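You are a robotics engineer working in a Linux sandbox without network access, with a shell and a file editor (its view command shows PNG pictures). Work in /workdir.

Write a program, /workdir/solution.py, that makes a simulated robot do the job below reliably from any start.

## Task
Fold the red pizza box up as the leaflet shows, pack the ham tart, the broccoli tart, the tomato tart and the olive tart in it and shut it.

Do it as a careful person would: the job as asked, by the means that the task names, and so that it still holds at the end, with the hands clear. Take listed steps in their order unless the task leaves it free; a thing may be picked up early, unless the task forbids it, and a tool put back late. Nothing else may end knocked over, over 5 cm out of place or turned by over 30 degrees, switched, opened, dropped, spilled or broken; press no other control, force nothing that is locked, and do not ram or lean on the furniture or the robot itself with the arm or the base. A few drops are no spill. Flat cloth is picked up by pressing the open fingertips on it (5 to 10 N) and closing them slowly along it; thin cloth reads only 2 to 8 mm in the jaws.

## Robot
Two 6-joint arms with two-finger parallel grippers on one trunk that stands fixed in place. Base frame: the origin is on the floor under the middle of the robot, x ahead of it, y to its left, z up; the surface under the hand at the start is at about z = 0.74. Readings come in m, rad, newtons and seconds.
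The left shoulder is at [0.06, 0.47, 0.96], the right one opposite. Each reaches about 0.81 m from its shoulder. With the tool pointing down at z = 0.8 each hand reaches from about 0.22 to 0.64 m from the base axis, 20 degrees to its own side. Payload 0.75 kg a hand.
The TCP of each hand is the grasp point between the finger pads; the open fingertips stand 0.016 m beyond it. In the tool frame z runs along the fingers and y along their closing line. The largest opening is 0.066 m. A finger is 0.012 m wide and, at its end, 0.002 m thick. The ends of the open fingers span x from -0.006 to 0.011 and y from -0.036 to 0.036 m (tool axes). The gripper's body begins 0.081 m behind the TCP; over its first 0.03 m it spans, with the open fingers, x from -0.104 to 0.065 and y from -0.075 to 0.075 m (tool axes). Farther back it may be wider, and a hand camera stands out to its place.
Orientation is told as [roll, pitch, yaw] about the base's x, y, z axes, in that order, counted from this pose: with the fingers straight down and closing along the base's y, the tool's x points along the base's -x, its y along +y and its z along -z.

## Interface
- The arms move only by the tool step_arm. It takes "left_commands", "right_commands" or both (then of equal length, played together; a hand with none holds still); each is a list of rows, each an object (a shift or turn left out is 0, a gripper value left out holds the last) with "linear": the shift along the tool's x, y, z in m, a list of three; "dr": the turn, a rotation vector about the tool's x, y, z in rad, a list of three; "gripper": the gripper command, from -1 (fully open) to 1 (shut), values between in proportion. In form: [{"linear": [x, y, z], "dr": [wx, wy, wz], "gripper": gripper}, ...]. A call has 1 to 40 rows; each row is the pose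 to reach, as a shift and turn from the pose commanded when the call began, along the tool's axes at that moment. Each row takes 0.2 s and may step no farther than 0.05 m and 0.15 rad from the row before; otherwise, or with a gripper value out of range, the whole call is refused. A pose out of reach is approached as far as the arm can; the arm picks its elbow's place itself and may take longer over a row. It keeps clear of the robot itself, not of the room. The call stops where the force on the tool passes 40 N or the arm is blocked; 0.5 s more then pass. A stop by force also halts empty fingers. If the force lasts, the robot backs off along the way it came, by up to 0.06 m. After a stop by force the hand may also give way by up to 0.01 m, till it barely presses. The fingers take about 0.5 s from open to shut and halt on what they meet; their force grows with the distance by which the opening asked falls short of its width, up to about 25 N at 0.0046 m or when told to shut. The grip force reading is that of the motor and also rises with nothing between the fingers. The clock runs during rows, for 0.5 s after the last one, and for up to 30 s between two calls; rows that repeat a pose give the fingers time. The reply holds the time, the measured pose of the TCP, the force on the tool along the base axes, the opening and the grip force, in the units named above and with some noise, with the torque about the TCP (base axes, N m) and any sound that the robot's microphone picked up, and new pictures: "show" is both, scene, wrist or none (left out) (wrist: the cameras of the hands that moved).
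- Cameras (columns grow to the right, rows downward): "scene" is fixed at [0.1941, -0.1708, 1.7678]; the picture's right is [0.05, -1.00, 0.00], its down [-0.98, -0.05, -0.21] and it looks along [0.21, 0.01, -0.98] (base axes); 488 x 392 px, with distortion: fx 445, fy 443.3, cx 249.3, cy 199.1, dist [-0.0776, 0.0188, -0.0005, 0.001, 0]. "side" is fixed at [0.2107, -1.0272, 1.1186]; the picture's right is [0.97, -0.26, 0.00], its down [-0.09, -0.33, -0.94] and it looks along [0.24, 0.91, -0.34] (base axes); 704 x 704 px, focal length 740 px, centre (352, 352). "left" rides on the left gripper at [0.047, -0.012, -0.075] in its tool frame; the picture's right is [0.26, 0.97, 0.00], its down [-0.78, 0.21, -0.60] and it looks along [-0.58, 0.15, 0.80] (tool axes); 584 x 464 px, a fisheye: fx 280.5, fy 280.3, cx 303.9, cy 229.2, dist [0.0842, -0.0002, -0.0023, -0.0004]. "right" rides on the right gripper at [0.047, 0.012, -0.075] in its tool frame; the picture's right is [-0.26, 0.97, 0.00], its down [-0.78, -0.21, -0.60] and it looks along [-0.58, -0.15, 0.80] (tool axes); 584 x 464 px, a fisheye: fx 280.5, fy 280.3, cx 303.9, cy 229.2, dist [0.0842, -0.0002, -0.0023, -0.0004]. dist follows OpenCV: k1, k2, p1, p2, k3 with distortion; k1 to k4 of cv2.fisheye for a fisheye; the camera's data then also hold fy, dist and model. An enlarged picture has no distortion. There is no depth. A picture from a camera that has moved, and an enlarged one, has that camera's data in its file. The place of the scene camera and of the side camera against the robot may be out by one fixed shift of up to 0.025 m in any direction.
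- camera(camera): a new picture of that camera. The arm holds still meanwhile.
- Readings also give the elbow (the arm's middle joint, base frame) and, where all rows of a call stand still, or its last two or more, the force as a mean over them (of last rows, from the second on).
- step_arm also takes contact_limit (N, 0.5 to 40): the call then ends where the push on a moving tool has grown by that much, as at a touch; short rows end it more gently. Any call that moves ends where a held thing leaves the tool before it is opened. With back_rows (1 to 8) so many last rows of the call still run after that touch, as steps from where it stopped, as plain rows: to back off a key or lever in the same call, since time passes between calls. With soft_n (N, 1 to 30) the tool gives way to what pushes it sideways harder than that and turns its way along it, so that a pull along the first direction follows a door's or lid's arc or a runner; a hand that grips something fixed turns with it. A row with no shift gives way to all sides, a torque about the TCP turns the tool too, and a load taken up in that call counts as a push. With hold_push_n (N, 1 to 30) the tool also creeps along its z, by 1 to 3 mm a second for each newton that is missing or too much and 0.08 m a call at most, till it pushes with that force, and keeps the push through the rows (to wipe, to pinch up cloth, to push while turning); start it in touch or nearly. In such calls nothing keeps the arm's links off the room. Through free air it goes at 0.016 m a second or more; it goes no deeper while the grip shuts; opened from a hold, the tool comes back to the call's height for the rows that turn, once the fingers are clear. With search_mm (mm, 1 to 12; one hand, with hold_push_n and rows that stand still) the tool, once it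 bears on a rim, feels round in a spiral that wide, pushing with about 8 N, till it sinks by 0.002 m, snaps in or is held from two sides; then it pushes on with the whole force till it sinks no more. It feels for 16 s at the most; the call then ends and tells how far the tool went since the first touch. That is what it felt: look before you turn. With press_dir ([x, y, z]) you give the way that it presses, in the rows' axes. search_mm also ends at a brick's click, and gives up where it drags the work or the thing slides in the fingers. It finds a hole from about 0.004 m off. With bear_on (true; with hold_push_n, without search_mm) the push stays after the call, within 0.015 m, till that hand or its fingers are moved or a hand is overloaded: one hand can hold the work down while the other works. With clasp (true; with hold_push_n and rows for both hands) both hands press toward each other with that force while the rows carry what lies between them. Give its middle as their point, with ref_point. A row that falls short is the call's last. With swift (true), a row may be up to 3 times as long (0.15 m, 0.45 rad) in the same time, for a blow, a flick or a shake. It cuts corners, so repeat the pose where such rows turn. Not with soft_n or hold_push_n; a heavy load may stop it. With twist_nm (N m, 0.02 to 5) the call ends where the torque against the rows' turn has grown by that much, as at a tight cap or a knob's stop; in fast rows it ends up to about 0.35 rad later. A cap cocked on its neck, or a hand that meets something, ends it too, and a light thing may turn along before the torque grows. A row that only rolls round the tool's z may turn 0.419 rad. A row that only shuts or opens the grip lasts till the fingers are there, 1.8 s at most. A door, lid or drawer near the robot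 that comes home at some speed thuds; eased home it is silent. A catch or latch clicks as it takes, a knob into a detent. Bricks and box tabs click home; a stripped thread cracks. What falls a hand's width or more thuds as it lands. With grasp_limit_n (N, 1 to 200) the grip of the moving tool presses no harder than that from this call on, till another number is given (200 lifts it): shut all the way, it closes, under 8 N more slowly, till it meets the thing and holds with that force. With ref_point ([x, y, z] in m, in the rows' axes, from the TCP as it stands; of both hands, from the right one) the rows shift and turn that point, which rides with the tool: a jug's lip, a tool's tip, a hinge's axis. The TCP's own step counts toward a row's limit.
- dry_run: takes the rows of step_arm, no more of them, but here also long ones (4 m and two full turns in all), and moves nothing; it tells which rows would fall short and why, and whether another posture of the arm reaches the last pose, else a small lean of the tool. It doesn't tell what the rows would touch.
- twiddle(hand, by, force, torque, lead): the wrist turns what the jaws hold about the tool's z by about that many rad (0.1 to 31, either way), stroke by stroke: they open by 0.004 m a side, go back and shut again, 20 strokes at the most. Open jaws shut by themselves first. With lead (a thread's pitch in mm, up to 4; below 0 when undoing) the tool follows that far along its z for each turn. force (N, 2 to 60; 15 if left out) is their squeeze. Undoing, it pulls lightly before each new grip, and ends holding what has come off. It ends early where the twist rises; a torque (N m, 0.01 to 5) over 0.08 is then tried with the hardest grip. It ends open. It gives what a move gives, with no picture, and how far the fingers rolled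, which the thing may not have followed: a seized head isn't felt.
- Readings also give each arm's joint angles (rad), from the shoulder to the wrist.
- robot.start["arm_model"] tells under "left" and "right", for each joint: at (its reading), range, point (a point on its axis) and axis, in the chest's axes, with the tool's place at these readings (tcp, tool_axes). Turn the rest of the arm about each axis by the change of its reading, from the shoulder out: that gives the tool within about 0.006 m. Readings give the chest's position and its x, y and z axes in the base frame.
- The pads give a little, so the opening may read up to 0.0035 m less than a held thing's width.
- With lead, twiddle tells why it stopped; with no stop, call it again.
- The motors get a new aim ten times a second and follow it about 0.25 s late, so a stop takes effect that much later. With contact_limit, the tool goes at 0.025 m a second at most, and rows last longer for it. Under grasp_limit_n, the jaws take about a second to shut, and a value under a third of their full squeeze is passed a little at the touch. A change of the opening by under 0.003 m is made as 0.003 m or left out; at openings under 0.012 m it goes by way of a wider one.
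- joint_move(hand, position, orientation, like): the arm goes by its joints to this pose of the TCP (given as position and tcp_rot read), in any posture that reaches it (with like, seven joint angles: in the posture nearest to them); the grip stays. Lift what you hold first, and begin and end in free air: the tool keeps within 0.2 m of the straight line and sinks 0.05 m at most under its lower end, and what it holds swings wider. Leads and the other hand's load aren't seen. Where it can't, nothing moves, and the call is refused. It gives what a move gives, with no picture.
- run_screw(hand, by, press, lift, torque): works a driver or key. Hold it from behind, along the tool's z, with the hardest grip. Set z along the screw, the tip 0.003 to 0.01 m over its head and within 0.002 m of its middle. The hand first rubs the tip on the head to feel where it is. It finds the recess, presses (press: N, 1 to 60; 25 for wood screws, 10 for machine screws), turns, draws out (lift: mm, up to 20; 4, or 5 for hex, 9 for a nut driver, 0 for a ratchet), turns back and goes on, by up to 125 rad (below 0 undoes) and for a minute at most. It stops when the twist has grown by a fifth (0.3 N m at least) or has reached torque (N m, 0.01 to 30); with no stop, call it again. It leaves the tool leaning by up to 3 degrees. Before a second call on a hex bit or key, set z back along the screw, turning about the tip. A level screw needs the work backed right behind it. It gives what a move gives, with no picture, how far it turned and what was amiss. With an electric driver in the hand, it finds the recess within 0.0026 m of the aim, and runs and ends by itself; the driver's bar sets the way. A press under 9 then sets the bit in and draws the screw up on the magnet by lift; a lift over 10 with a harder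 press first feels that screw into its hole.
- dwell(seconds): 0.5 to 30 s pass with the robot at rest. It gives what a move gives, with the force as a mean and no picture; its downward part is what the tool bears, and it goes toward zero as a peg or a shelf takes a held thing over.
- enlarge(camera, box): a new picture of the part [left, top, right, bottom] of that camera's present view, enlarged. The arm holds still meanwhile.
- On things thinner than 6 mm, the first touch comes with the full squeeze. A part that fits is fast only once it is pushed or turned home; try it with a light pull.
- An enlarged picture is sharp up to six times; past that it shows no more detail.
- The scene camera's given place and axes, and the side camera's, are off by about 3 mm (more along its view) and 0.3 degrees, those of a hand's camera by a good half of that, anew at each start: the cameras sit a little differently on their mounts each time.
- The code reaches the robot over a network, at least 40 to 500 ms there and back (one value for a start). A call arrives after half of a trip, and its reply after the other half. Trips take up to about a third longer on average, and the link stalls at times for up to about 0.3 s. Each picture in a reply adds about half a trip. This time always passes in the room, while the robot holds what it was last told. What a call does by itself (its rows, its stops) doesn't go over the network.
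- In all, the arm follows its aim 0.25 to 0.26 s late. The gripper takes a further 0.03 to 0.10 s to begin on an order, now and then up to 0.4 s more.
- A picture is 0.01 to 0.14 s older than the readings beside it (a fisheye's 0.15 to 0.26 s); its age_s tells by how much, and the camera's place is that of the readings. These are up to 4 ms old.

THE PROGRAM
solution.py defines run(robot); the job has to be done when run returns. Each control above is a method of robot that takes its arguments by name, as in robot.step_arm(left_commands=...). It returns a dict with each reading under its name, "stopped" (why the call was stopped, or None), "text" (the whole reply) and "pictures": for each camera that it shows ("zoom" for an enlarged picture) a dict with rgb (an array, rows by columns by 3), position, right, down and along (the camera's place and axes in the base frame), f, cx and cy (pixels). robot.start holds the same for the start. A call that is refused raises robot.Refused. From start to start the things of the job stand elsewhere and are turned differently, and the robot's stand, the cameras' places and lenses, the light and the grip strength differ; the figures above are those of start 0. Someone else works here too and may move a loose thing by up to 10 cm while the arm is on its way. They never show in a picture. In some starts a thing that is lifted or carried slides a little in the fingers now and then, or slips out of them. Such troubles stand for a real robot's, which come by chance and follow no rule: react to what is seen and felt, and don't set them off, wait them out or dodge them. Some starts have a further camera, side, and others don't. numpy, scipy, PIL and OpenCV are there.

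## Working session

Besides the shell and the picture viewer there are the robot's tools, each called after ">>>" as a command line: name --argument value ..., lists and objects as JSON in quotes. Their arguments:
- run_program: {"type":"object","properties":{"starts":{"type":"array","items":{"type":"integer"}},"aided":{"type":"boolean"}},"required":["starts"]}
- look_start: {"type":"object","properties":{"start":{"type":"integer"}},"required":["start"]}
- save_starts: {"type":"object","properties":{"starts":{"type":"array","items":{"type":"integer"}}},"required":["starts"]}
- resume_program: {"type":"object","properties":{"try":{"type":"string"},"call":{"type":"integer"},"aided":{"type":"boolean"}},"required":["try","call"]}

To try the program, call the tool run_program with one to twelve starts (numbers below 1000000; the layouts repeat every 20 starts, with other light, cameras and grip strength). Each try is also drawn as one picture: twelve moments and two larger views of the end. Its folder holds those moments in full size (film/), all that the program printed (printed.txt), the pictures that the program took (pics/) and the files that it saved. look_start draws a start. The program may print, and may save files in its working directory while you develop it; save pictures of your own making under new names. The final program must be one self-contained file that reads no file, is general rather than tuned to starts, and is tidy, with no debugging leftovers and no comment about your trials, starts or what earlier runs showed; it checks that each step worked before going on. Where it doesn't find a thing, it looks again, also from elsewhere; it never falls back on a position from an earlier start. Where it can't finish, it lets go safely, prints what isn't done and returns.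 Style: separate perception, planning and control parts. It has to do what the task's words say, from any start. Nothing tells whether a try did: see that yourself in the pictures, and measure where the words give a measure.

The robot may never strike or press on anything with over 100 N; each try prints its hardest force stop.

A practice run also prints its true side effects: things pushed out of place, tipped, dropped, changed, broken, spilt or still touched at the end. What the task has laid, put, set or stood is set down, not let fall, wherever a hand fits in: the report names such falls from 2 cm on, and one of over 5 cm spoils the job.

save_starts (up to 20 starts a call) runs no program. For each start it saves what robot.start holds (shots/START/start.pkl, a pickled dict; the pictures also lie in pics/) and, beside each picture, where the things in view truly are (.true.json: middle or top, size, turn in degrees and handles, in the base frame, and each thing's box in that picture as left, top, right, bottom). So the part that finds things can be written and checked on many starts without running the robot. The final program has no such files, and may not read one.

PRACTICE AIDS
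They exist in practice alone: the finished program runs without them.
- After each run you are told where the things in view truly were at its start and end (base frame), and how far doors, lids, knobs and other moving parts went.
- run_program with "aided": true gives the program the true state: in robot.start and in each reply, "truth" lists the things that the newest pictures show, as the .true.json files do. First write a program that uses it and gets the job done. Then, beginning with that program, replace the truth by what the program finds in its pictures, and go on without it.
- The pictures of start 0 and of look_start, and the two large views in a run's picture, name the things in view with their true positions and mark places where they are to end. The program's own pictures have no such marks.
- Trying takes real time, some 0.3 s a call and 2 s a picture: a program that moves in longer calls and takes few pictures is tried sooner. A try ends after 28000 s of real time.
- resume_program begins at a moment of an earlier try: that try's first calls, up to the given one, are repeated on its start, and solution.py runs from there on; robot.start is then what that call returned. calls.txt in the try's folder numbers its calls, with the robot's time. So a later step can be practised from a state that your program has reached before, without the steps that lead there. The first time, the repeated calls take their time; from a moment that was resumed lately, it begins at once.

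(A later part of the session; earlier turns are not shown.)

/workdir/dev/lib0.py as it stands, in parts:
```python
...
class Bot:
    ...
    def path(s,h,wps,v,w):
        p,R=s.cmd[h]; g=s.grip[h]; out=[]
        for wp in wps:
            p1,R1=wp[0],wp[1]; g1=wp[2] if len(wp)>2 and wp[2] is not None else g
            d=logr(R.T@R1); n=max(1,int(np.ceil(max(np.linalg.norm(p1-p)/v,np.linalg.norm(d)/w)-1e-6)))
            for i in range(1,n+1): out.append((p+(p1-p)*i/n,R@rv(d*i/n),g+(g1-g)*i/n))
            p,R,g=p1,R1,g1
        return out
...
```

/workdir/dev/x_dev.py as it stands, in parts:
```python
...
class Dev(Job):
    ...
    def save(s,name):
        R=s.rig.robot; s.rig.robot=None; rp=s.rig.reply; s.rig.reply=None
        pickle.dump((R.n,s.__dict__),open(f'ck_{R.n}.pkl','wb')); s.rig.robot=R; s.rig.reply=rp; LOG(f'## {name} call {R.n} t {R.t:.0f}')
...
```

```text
truly, at the start (base frame, m): red pizza box middle [0.443, -0.2, 0.741], turned 166.0 degrees; ham tart middle [0.422, 0.193, 0.757], turned 169.0 degrees; red pizza box inside top [0.443, -0.201, 0.743], turned 166.0 degrees; broccoli tart middle [0.558, 0.105, 0.759], turned -23.0 degrees; tomato tart middle [0.513, 0.207, 0.759], turned -38.0 degrees; olive tart middle [0.613, 0.194, 0.758], turned 38.0 degrees; serving slate middle [0.515, 0.129, 0.744], turned -93.0 degrees; red pizza box right side middle [0.334, -0.172, 0.741], turned to 0.0 degrees (shut 90.0, open 0.0); red pizza box right front ear middle [0.363, -0.058, 0.741], turned to -0.0 degrees (shut 90.0, open 0.0); red pizza box inner wall middle [0.487, -0.027, 0.741], turned to -0.0 degrees (shut 90.0, open 0.0); red pizza box wall top middle [0.48, -0.056, 0.741], turned to -0.0 degrees (shut 90.0, open 0.0); red pizza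 box right back ear middle [0.305, -0.286, 0.741], turned to 0.0 degrees (shut 90.0, open 0.0); small salt pot middle [0.53, 0.46, 0.766], turned 90.0 degrees; red pizza box front wall middle [0.472, -0.085, 0.741], turned to -0.0 degrees (shut 90.0, open 0.0); red pizza box back wall middle [0.415, -0.314, 0.741], turned to -0.0 degrees (shut 90.0, open 0.0); small jam pot middle [0.61, 0.462, 0.761], turned 90.0 degrees
truly, at the end (base frame, m): red pizza box middle [0.394, -0.215, 0.741], turned -179.0 degrees; ham tart middle [0.397, -0.272, 0.754], turned -71.0 degrees; red pizza box inside top [0.394, -0.217, 0.743], turned -179.0 degrees; broccoli tart middle [0.442, -0.224, 0.754], turned -67.0 degrees; tomato tart middle [0.353, -0.228, 0.754], turned -97.0 degrees; olive tart middle [0.397, -0.183, 0.754], turned -32.0 degrees; red pizza box lid middle [0.394, -0.222, 0.791], turned to 94.5 degrees (shut 90.0, open 0.0); red pizza box right back ear middle [0.338, -0.304, 0.768], turned to 89.5 degrees (shut 90.0, open 0.0); red pizza box right lid wing middle [0.312, -0.221, 0.77], turned to 88.9 degrees (shut 90.0, open 0.0); red pizza box right side middle [0.308, -0.216, 0.768], turned to 89.7 degrees (shut 90.0, open 0.0); red pizza box back wall middle [0.396, -0.308, 0.768], turned to 87.7 degrees (shut 90.0, open 0.0); red pizza box wall top middle [0.393, -0.126, 0.795], turned to 79.6 degrees (shut 90.0, open 0.0); red pizza box left back ear middle [0.453, -0.302, 0.768], turned to 89.5 degrees (shut 90.0, open 0.0); red pizza box right front ear middle [0.336, -0.127, 0.768], turned to 89.6 degrees (shut 90.0, open 0.0); red pizza box left lid wing middle [0.477, -0.218, 0.77], turned to 89.1 degrees (shut 90.0, open 0.0); red pizza box inner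 wall middle [0.393, -0.13, 0.77], turned to 99.5 degrees (shut 90.0, open 0.0)
truly, parts that move: red pizza box right side turns from 90 (shut) to 0 (open) degrees: 0 at the start, 0 to 147.7 on the way, 89.7 at the end; red pizza box right front ear turns from 90 (shut) to 0 (open) degrees: -0 at the start, -32.1 to 136.4 on the way, 89.6 at the end; red pizza box inner wall turns from 90 (shut) to 0 (open) degrees: -0 at the start, -0 to 154.8 on the way, 99.5 at the end; red pizza box wall top turns from 90 (shut) to 0 (open) degrees: -0 at the start, -0 to 81.4 on the way, 79.6 at the end; red pizza box right back ear turns from 90 (shut) to 0 (open) degrees: 0 at the start, -32.1 to 140.3 on the way, 89.5 at the end; red pizza box front wall turns from 90 (shut) to 0 (open) degrees: -0 at the start, -0 to 92.4 on the way, 89.6 at the end; red pizza box back wall turns from 90 (shut) to 0 (open) degrees: -0 at the start, -2 to 90.5 on the way, 87.7 at the end; red pizza box left front ear turns from 90 (shut) to 0 (open) degrees: -0 at the start, -20.5 to 134.5 on the way, 89.6 at the end
The box is folded up, packed and shut.

start 2185: the program ran to its end; ended at 2043 s after 863 calls; force stops 1, the hardest at 54 N; side effects: none; picture: runs/077_start2185/film.png
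truly, at the start (base frame, m): red pizza box middle [0.37, -0.272, 0.741], turned 172.0 degrees; ham tart middle [0.397, 0.124, 0.759], turned 90.0 degrees; red pizza box inside top [0.37, -0.273, 0.743], turned 172.0 degrees; broccoli tart middle [0.397, 0.036, 0.759], turned 160.0 degrees; tomato tart middle [0.537, 0.181, 0.756], turned -107.0 degrees; olive tart middle [0.485, 0.036, 0.759], turned -60.0 degrees; red pizza box right front ear middle [0.276, -0.139, 0.741], turned to -0.0 degrees (shut 90.0, open 0.0); red pizza box front wall middle [0.388, -0.155, 0.741], turned to -0.0 degrees (shut 90.0, open 0.0); serving slate middle [0.441, 0.08, 0.744], turned -90.0 degrees; red pizza box wall top middle [0.392, -0.125, 0.741], turned to -0.0 degrees (shut 90.0, open 0.0); red pizza box inner wall middle [0.396, -0.096, 0.741], turned to -0.0 degrees (shut 90.0, open 0.0); red pizza box right side middle [0.258, -0.255, 0.741], turned to 0.0 degrees (shut 90.0, open 0.0); red pizza box left front ear middle [0.499, -0.172, 0.741], turned to -0.0 degrees (shut 90.0, open 0.0); red pizza box left side middle [0.482, -0.288, 0.741], turned to 0.0 degrees (shut 90.0, open 0.0); red pizza box right back ear middle [0.241, -0.372, 0.741], turned to 0.0 degrees (shut 90.0, open 0.0); red pizza box back wall middle [0.353, -0.389, 0.741], turned to -0.0 degrees (shut 90.0, open 0.0)
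truly, at the end (base frame, m): red pizza box middle [0.387, -0.221, 0.741], turned -180.0 degrees; ham tart middle [0.389, -0.277, 0.754], turned -45.0 degrees; red pizza box inside top [0.387, -0.223, 0.743], turned -180.0 degrees; broccoli tart middle [0.429, -0.233, 0.754], turned 144.0 degrees; tomato tart middle [0.341, -0.233, 0.754], turned 176.0 degrees; olive tart middle [0.386, -0.191, 0.754], turned -104.0 degrees; red pizza box lid middle [0.387, -0.228, 0.791], turned to 94.4 degrees (shut 90.0, open 0.0); red pizza box right back ear middle [0.33, -0.31, 0.768], turned to 89.5 degrees (shut 90.0, open 0.0); red pizza box right lid wing middle [0.304, -0.226, 0.77], turned to 88.6 degrees (shut 90.0, open 0.0); red pizza box back wall middle [0.387, -0.314, 0.768], turned to 87.7 degrees (shut 90.0, open 0.0); red pizza box right side middle [0.3, -0.222, 0.768], turned to 89.7 degrees (shut 90.0, open 0.0); red pizza box left back ear middle [0.445, -0.309, 0.768], turned to 89.7 degrees (shut 90.0, open 0.0); red pizza box wall top middle [0.386, -0.133, 0.795], turned to 79.8 degrees (shut 90.0, open 0.0); red pizza box left lid wing middle [0.468, -0.225, 0.77], turned to 90.9 degrees (shut 90.0, open 0.0); red pizza box right front ear middle [0.329, -0.133, 0.768], turned to 89.6 degrees (shut 90.0, open 0.0); red pizza box left side middle [0.473, -0.221, 0.768], turned to 89.7 degrees (shut 90.0, open 0.0)
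truly, parts that move: red pizza box right front ear turns from 90 (shut) to 0 (open) degrees: -0 at the start, -27.9 to 140.3 on the way, 89.6 at the end; red pizza box front wall turns from 90 (shut) to 0 (open) degrees: -0 at the start, -6.2 to 91.8 on the way, 89.6 at the end; red pizza box wall top turns from 90 (shut) to 0 (open) degrees: -0 at the start, -4.7 to 81.6 on the way, 79.8 at the end; red pizza box inner wall turns from 90 (shut) to 0 (open) degrees: -0 at the start, -0 to 155 on the way, 99.3 at the end; red pizza box right side turns from 90 (shut) to 0 (open) degrees: 0 at the start, 0 to 146.8 on the way, 89.7 at the end; red pizza box left front ear turns from 90 (shut) to 0 (open) degrees: -0 at the start, -27.1 to 133.8 on the way, 89.6 at the end; red pizza box left side turns from 90 (shut) to 0 (open) degrees: 0 at the start, 0 to 145.9 on the way, 89.7 at the end; red pizza box right back ear turns from 90 (shut) to 0 (open) degrees: 0 at the start, -27.9 to 138.4 on the way, 89.5 at the end
The box is folded up, packed and shut.

start 2200: the program ran to its end; ended at 1975 s after 915 calls; force stops 0; side effects: none; picture: runs/077_start2200/film.png
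truly, at the start (base frame, m): red pizza box middle [0.376, -0.22, 0.741], turned -171.0 degrees; ham tart middle [0.365, 0.156, 0.758], turned 80.0 degrees; red pizza box inside top [0.376, -0.221, 0.743], turned -171.0 degrees; broccoli tart middle [0.377, 0.021, 0.759], turned 151.0 degrees; tomato tart middle [0.457, 0.164, 0.759], turned 106.0 degrees; olive tart middle [0.536, -0.019, 0.756], turned -139.0 degrees; red pizza box front wall middle [0.358, -0.103, 0.741], turned to -0.0 degrees (shut 90.0, open 0.0); red pizza box wall top middle [0.354, -0.073, 0.741], turned to -0.0 degrees (shut 90.0, open 0.0); serving slate middle [0.46, 0.085, 0.744], turned -90.0 degrees; red pizza box right front ear middle [0.247, -0.12, 0.741], turned to -0.0 degrees (shut 90.0, open 0.0); red pizza box inner wall middle [0.349, -0.044, 0.741], turned to -0.0 degrees (shut 90.0, open 0.0); red pizza box right side middle [0.264, -0.237, 0.741], turned to 0.0 degrees (shut 90.0, open 0.0); red pizza box left front ear middle [0.47, -0.086, 0.741], turned to -0.0 degrees (shut 90.0, open 0.0); red pizza box left side middle [0.488, -0.203, 0.741], turned to 0.0 degrees (shut 90.0, open 0.0); red pizza box back wall middle [0.394, -0.337, 0.741], turned to -0.0 degrees (shut 90.0, open 0.0); red pizza box right back ear middle [0.282, -0.353, 0.741], turned to 0.0 degrees (shut 90.0, open 0.0)
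truly, at the end (base frame, m): red pizza box middle [0.386, -0.219, 0.741], turned 179.0 degrees; ham tart middle [0.387, -0.275, 0.754], turned -42.0 degrees; red pizza box inside top [0.386, -0.22, 0.743], turned 179.0 degrees; broccoli tart middle [0.43, -0.229, 0.754], turned 137.0 degrees; tomato tart middle [0.342, -0.229, 0.754], turned 42.0 degrees; olive tart middle [0.386, -0.186, 0.754], turned -125.0 degrees; red pizza box lid middle [0.386, -0.226, 0.791], turned to 94.4 degrees (shut 90.0, open 0.0); red pizza box right back ear middle [0.327, -0.306, 0.768], turned to 89.6 degrees (shut 90.0, open 0.0); red pizza box right lid wing middle [0.303, -0.222, 0.77], turned to 88.1 degrees (shut 90.0, open 0.0); red pizza box back wall middle [0.385, -0.311, 0.768], turned to 87.7 degrees (shut 90.0, open 0.0); red pizza box right side middle [0.3, -0.217, 0.768], turned to 89.7 degrees (shut 90.0, open 0.0); red pizza box left back ear middle [0.442, -0.308, 0.768], turned to 89.6 degrees (shut 90.0, open 0.0); red pizza box wall top middle [0.388, -0.13, 0.795], turned to 79.7 degrees (shut 90.0, open 0.0); red pizza box left lid wing middle [0.468, -0.225, 0.77], turned to 90.7 degrees (shut 90.0, open 0.0); red pizza box right front ear middle [0.33, -0.129, 0.768], turned to 89.6 degrees (shut 90.0, open 0.0); red pizza box inner wall middle [0.388, -0.134, 0.77], turned to 99.4 degrees (shut 90.0, open 0.0)
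truly, parts that move: red pizza box front wall turns from 90 (shut) to 0 (open) degrees: -0 at the start, -0.1 to 93.1 on the way, 89.6 at the end; red pizza box wall top turns from 90 (shut) to 0 (open) degrees: -0 at the start, -4.4 to 81.5 on the way, 79.7 at the end; red pizza box right front ear turns from 90 (shut) to 0 (open) degrees: -0 at the start, -27.9 to 136.3 on the way, 89.6 at the end; red pizza box inner wall turns from 90 (shut) to 0 (open) degrees: -0 at the start, -0 to 155.1 on the way, 99.4 at the end; red pizza box right side turns from 90 (shut) to 0 (open) degrees: 0 at the start, 0 to 146.8 on the way, 89.7 at the end; red pizza box left front ear turns from 90 (shut) to 0 (open) degrees: -0 at the start, -27.8 to 139.2 on the way, 89.6 at the end; red pizza box left side turns from 90 (shut) to 0 (open) degrees: 0 at the start, 0 to 148.2 on the way, 89.7 at the end; red pizza box back wall turns from 90 (shut) to 0 (open) degrees: -0 at the start, -2.2 to 90.5 on the way, 87.7 at the end
The box is folded up, packed and shut.

start 2221: the program ran to its end; ended at 1918 s after 852 calls; force stops 1, the hardest at 43 N; side effects: none; picture: runs/077_start2221/film.png
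truly, at the start (base frame, m): red pizza box middle [0.369, -0.335, 0.741], turned -160.0 degrees; ham tart middle [0.324, 0.122, 0.759], turned -82.0 degrees; red pizza box inside top [0.37, -0.336, 0.743], turned -160.0 degrees; broccoli tart middle [0.331, -0.017, 0.759], turned -22.0 degrees; tomato tart middle [0.492, 0.113, 0.758], turned -86.0 degrees; olive tart middle [0.435, -0.012, 0.759], turned -110.0 degrees; serving slate middle [0.392, 0.053, 0.744], turned -95.0 degrees; red pizza box left side middle [0.476, -0.296, 0.741], turned to -0.0 degrees (shut 90.0, open 0.0); red pizza box left front ear middle [0.435, -0.185, 0.741], turned to -0.0 degrees (shut 90.0, open 0.0); red pizza box front wall middle [0.329, -0.224, 0.741], turned to -0.0 degrees (shut 90.0, open 0.0); red pizza box left back ear middle [0.516, -0.406, 0.741], turned to 0.0 degrees (shut 90.0, open 0.0); red pizza box back wall middle [0.41, -0.446, 0.741], turned to -0.0 degrees (shut 90.0, open 0.0); box leaflet middle [0.678, -0.226, 0.873], turned -97.0 degrees; red pizza box wall top middle [0.318, -0.196, 0.741], turned to -0.0 degrees (shut 90.0, open 0.0); red pizza box right side middle [0.263, -0.374, 0.741], turned to -0.0 degrees (shut 90.0, open 0.0); red pizza box inner wall middle [0.308, -0.168, 0.741], turned to -0.0 degrees (shut 90.0, open 0.0)
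truly, at the end (base frame, m): red pizza box middle [0.397, -0.222, 0.741], turned -180.0 degrees; ham tart middle [0.399, -0.278, 0.754], turned 113.0 degrees; red pizza box inside top [0.397, -0.224, 0.743], turned -180.0 degrees; broccoli tart middle [0.441, -0.235, 0.754], turned -38.0 degrees; tomato tart middle [0.356, -0.235, 0.754], turned -140.0 degrees; olive tart middle [0.399, -0.189, 0.754], turned 145.0 degrees; red pizza box lid middle [0.397, -0.23, 0.791], turned to 94.4 degrees (shut 90.0, open 0.0); red pizza box right back ear middle [0.34, -0.311, 0.768], turned to 89.5 degrees (shut 90.0, open 0.0); red pizza box right lid wing middle [0.314, -0.227, 0.77], turned to 88.2 degrees (shut 90.0, open 0.0); red pizza box back wall middle [0.397, -0.315, 0.768], turned to 87.7 degrees (shut 90.0, open 0.0); red pizza box right side middle [0.31, -0.223, 0.768], turned to 89.7 degrees (shut 90.0, open 0.0); red pizza box left back ear middle [0.454, -0.311, 0.768], turned to 89.5 degrees (shut 90.0, open 0.0); red pizza box wall top middle [0.397, -0.134, 0.795], turned to 78.2 degrees (shut 90.0, open 0.0); small salt pot middle [0.43, 0.36, 0.766], turned 90.0 degrees; red pizza box left lid wing middle [0.479, -0.227, 0.77], turned to 89.4 degrees (shut 90.0, open 0.0); red pizza box right front ear middle [0.339, -0.134, 0.768], turned to 89.6 degrees (shut 90.0, open 0.0)
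truly, parts that move: red pizza box left side turns from 90 (shut) to 0 (open) degrees: -0 at the start, -0 to 147.4 on the way, 89.7 at the end; red pizza box left front ear turns from 90 (shut) to 0 (open) degrees: -0 at the start, -26.7 to 133.5 on the way, 89.6 at the end; red pizza box front wall turns from 90 (shut) to 0 (open) degrees: -0 at the start, -0.1 to 94.5 on the way, 89.6 at the end; red pizza box left back ear turns from 90 (shut) to 0 (open) degrees: 0 at the start, -27.1 to 135.2 on the way, 89.5 at the end; red pizza box back wall turns from 90 (shut) to 0 (open) degrees: -0 at the start, -0.3 to 90.5 on the way, 87.7 at the end; red pizza box wall top turns from 90 (shut) to 0 (open) degrees: -0 at the start, -2 to 80.8 on the way, 78.2 at the end; red pizza box right side turns from 90 (shut) to 0 (open) degrees: -0 at the start, -0 to 150 on the way, 89.7 at the end; red pizza box inner wall turns from 90 (shut) to 0 (open) degrees: -0 at the start, -0 to 155.6 on the way, 100.9 at the end
The box is folded up, packed and shut.
```

```bash
cd /workdir && cp solution.py old/final_077.py && mkdir -p old/c13 && cp dev/[a-x]_*.py old/c13/ && ls runs/077_start2112 runs/077_start2112/film
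```

```text
runs/077_start2112:
calls.txt
film
film.png
pics
printed.txt
solution.py

runs/077_start2112/film:
00_0s.png
01_49s.png
02_101s.png
03_162s.png
04_289s.png
05_479s.png
06_744s.png
07_920s.png
08_1136s.png
09_1404s.png
10_1728s.png
11_2087s.png
```

View /workdir/runs/077_start2112/film.png

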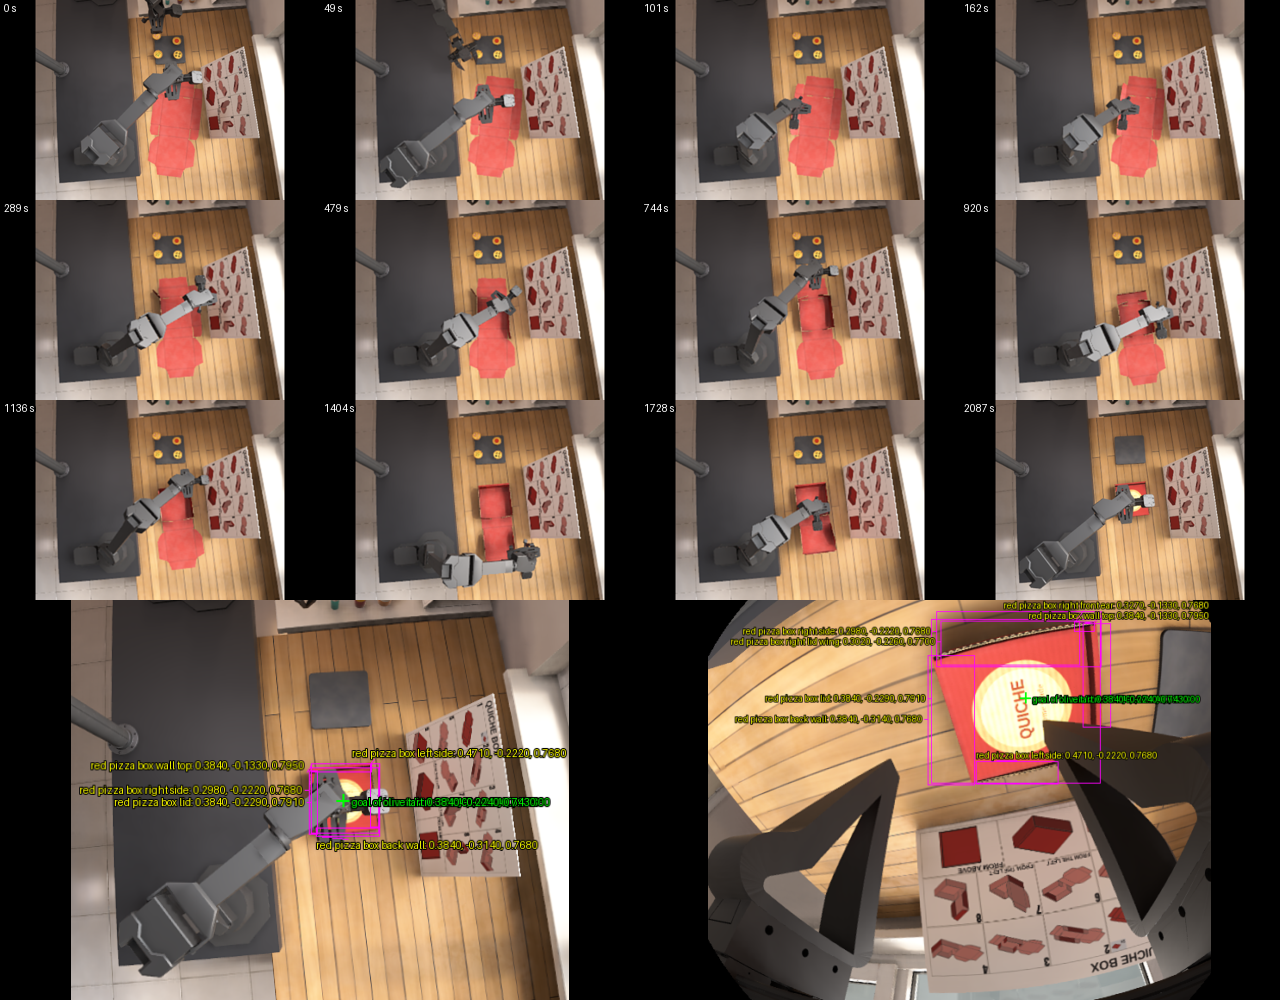

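```bash
cd /workdir && python3 - <<'EOF'
import glob,os
from PIL import Image, ImageDraw
ds=sorted(glob.glob('runs/077_*'))
W,H=390,310
im=Image.new('RGB',(W*4,H*3))
for i,d in enumerate(ds):
    ps=sorted(glob.glob(d+'/pics/*left*.png'), key=lambda p:int(os.path.basename(p).split('_')[0]))
    t=Image.open(ps[-1]).convert('RGB').resize((W,H))
    ImageDraw.Draw(t).text((4,4),d[-4:]+' '+os.path.basename(ps[-1]),fill=(255,255,0))
    im.paste(t,(i%4*W,i//4*H))
im.save('tmp/ends077.png')
EOF
grep -n -i "truth\|open(\|pickle\|\.log(\|# dev\|trial\|start [0-9]\|debug\|TODO\|imwrite\|import " solution.py; echo; grep -n "print(" solution.py; awk 'length>120' solution.py | wc -l; python3 -m pyflakes solution.py 2>&1 | head; sed -n 1,40p solution.py; tail -16 solution.py; grep -il "thud\|slip\|left the tool\|leaves the tool" runs/077_*/calls.txt; head -3 runs/077_start2112/calls.txt; grep -h -i "stop" runs/077_*/calls.txt | cut -c1-200 | head -30
```

```text
8:from contextlib import contextmanager, suppress
9:from copy import copy
10:from dataclasses import dataclass, field, replace
11:from functools import cached_property, partial
12:from itertools import cycle
14:import cv2
15:import numpy as np
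16:from scipy.ndimage import map_coordinates
17:from scipy.spatial.transform import Rotation
338:        self.log = np.log(smooth + 8)
564:    def merit(trial):
565:        return likeness(view, trial) - 100 * sum(abs(trial.angles[name] - usual[name]) for name in ranges)
568:        trials = [box.bent(**{name: angle}) for angle in np.arange(*ranges[name], rad(2))]
572:                trials += [box.bent(**{name: angle, later: slope - angle}) for angle in np.arange(*ranges[name], rad(2))
574:        box = max([box] + trials, key=merit)

2086:            print(f"Stopped: {why}. Not done: {'; '.join(name for name, _ in steps[number:])}.")
2090:    print("The box is folded up, packed and shut.")
0
python3.13: No module named pyflakes
"""Fold a pizza box from its flat blank, pack four tarts in it and shut it.

The box is tracked by fitting a hinged model of the blank to the wrist cameras'
pictures; the flat blank also serves to calibrate both arms. Card springs back,
so each crease is bent well past its angle, let go and measured, until it stays.
"""

from contextlib import contextmanager, suppress
from copy import copy
from dataclasses import dataclass, field, replace
from functools import cached_property, partial
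from itertools import cycle

import cv2
import numpy as np
from scipy.ndimage import map_coordinates
from scipy.spatial.transform import Rotation

# ---------------------------------------------------------------------------
# Geometry
# ---------------------------------------------------------------------------

MM = 0.001
X, Y, Z = np.eye(3)
rad, deg = np.radians, np.degrees
TOOL_DOWN = np.diag([-1.0, 1.0, -1.0])
OPEN = 66 * MM


def vec(*values):
    return np.array(values, float)


def unit(v):
    return v / np.linalg.norm(v)


def rot(rotvec):
    return Rotation.from_rotvec(rotvec).as_matrix()

                    return
        raise Failure(f"the {name} tart could not be packed")


def run(robot):
    job = Job(Rig(robot))
    steps = job.steps()
    for number, (_, step) in enumerate(steps):
        try:
            step()
        except Exception as why:
            print(f"Stopped: {why}. Not done: {'; '.join(name for name, _ in steps[number:])}.")
            with suppress(Failure, robot.Refused):
                job.let_go()
            return
    print("The box is folded up, packed and shut.")
1 0.1 s camera
2 1.2 s joint_move
3 3.2 s step_arm
```

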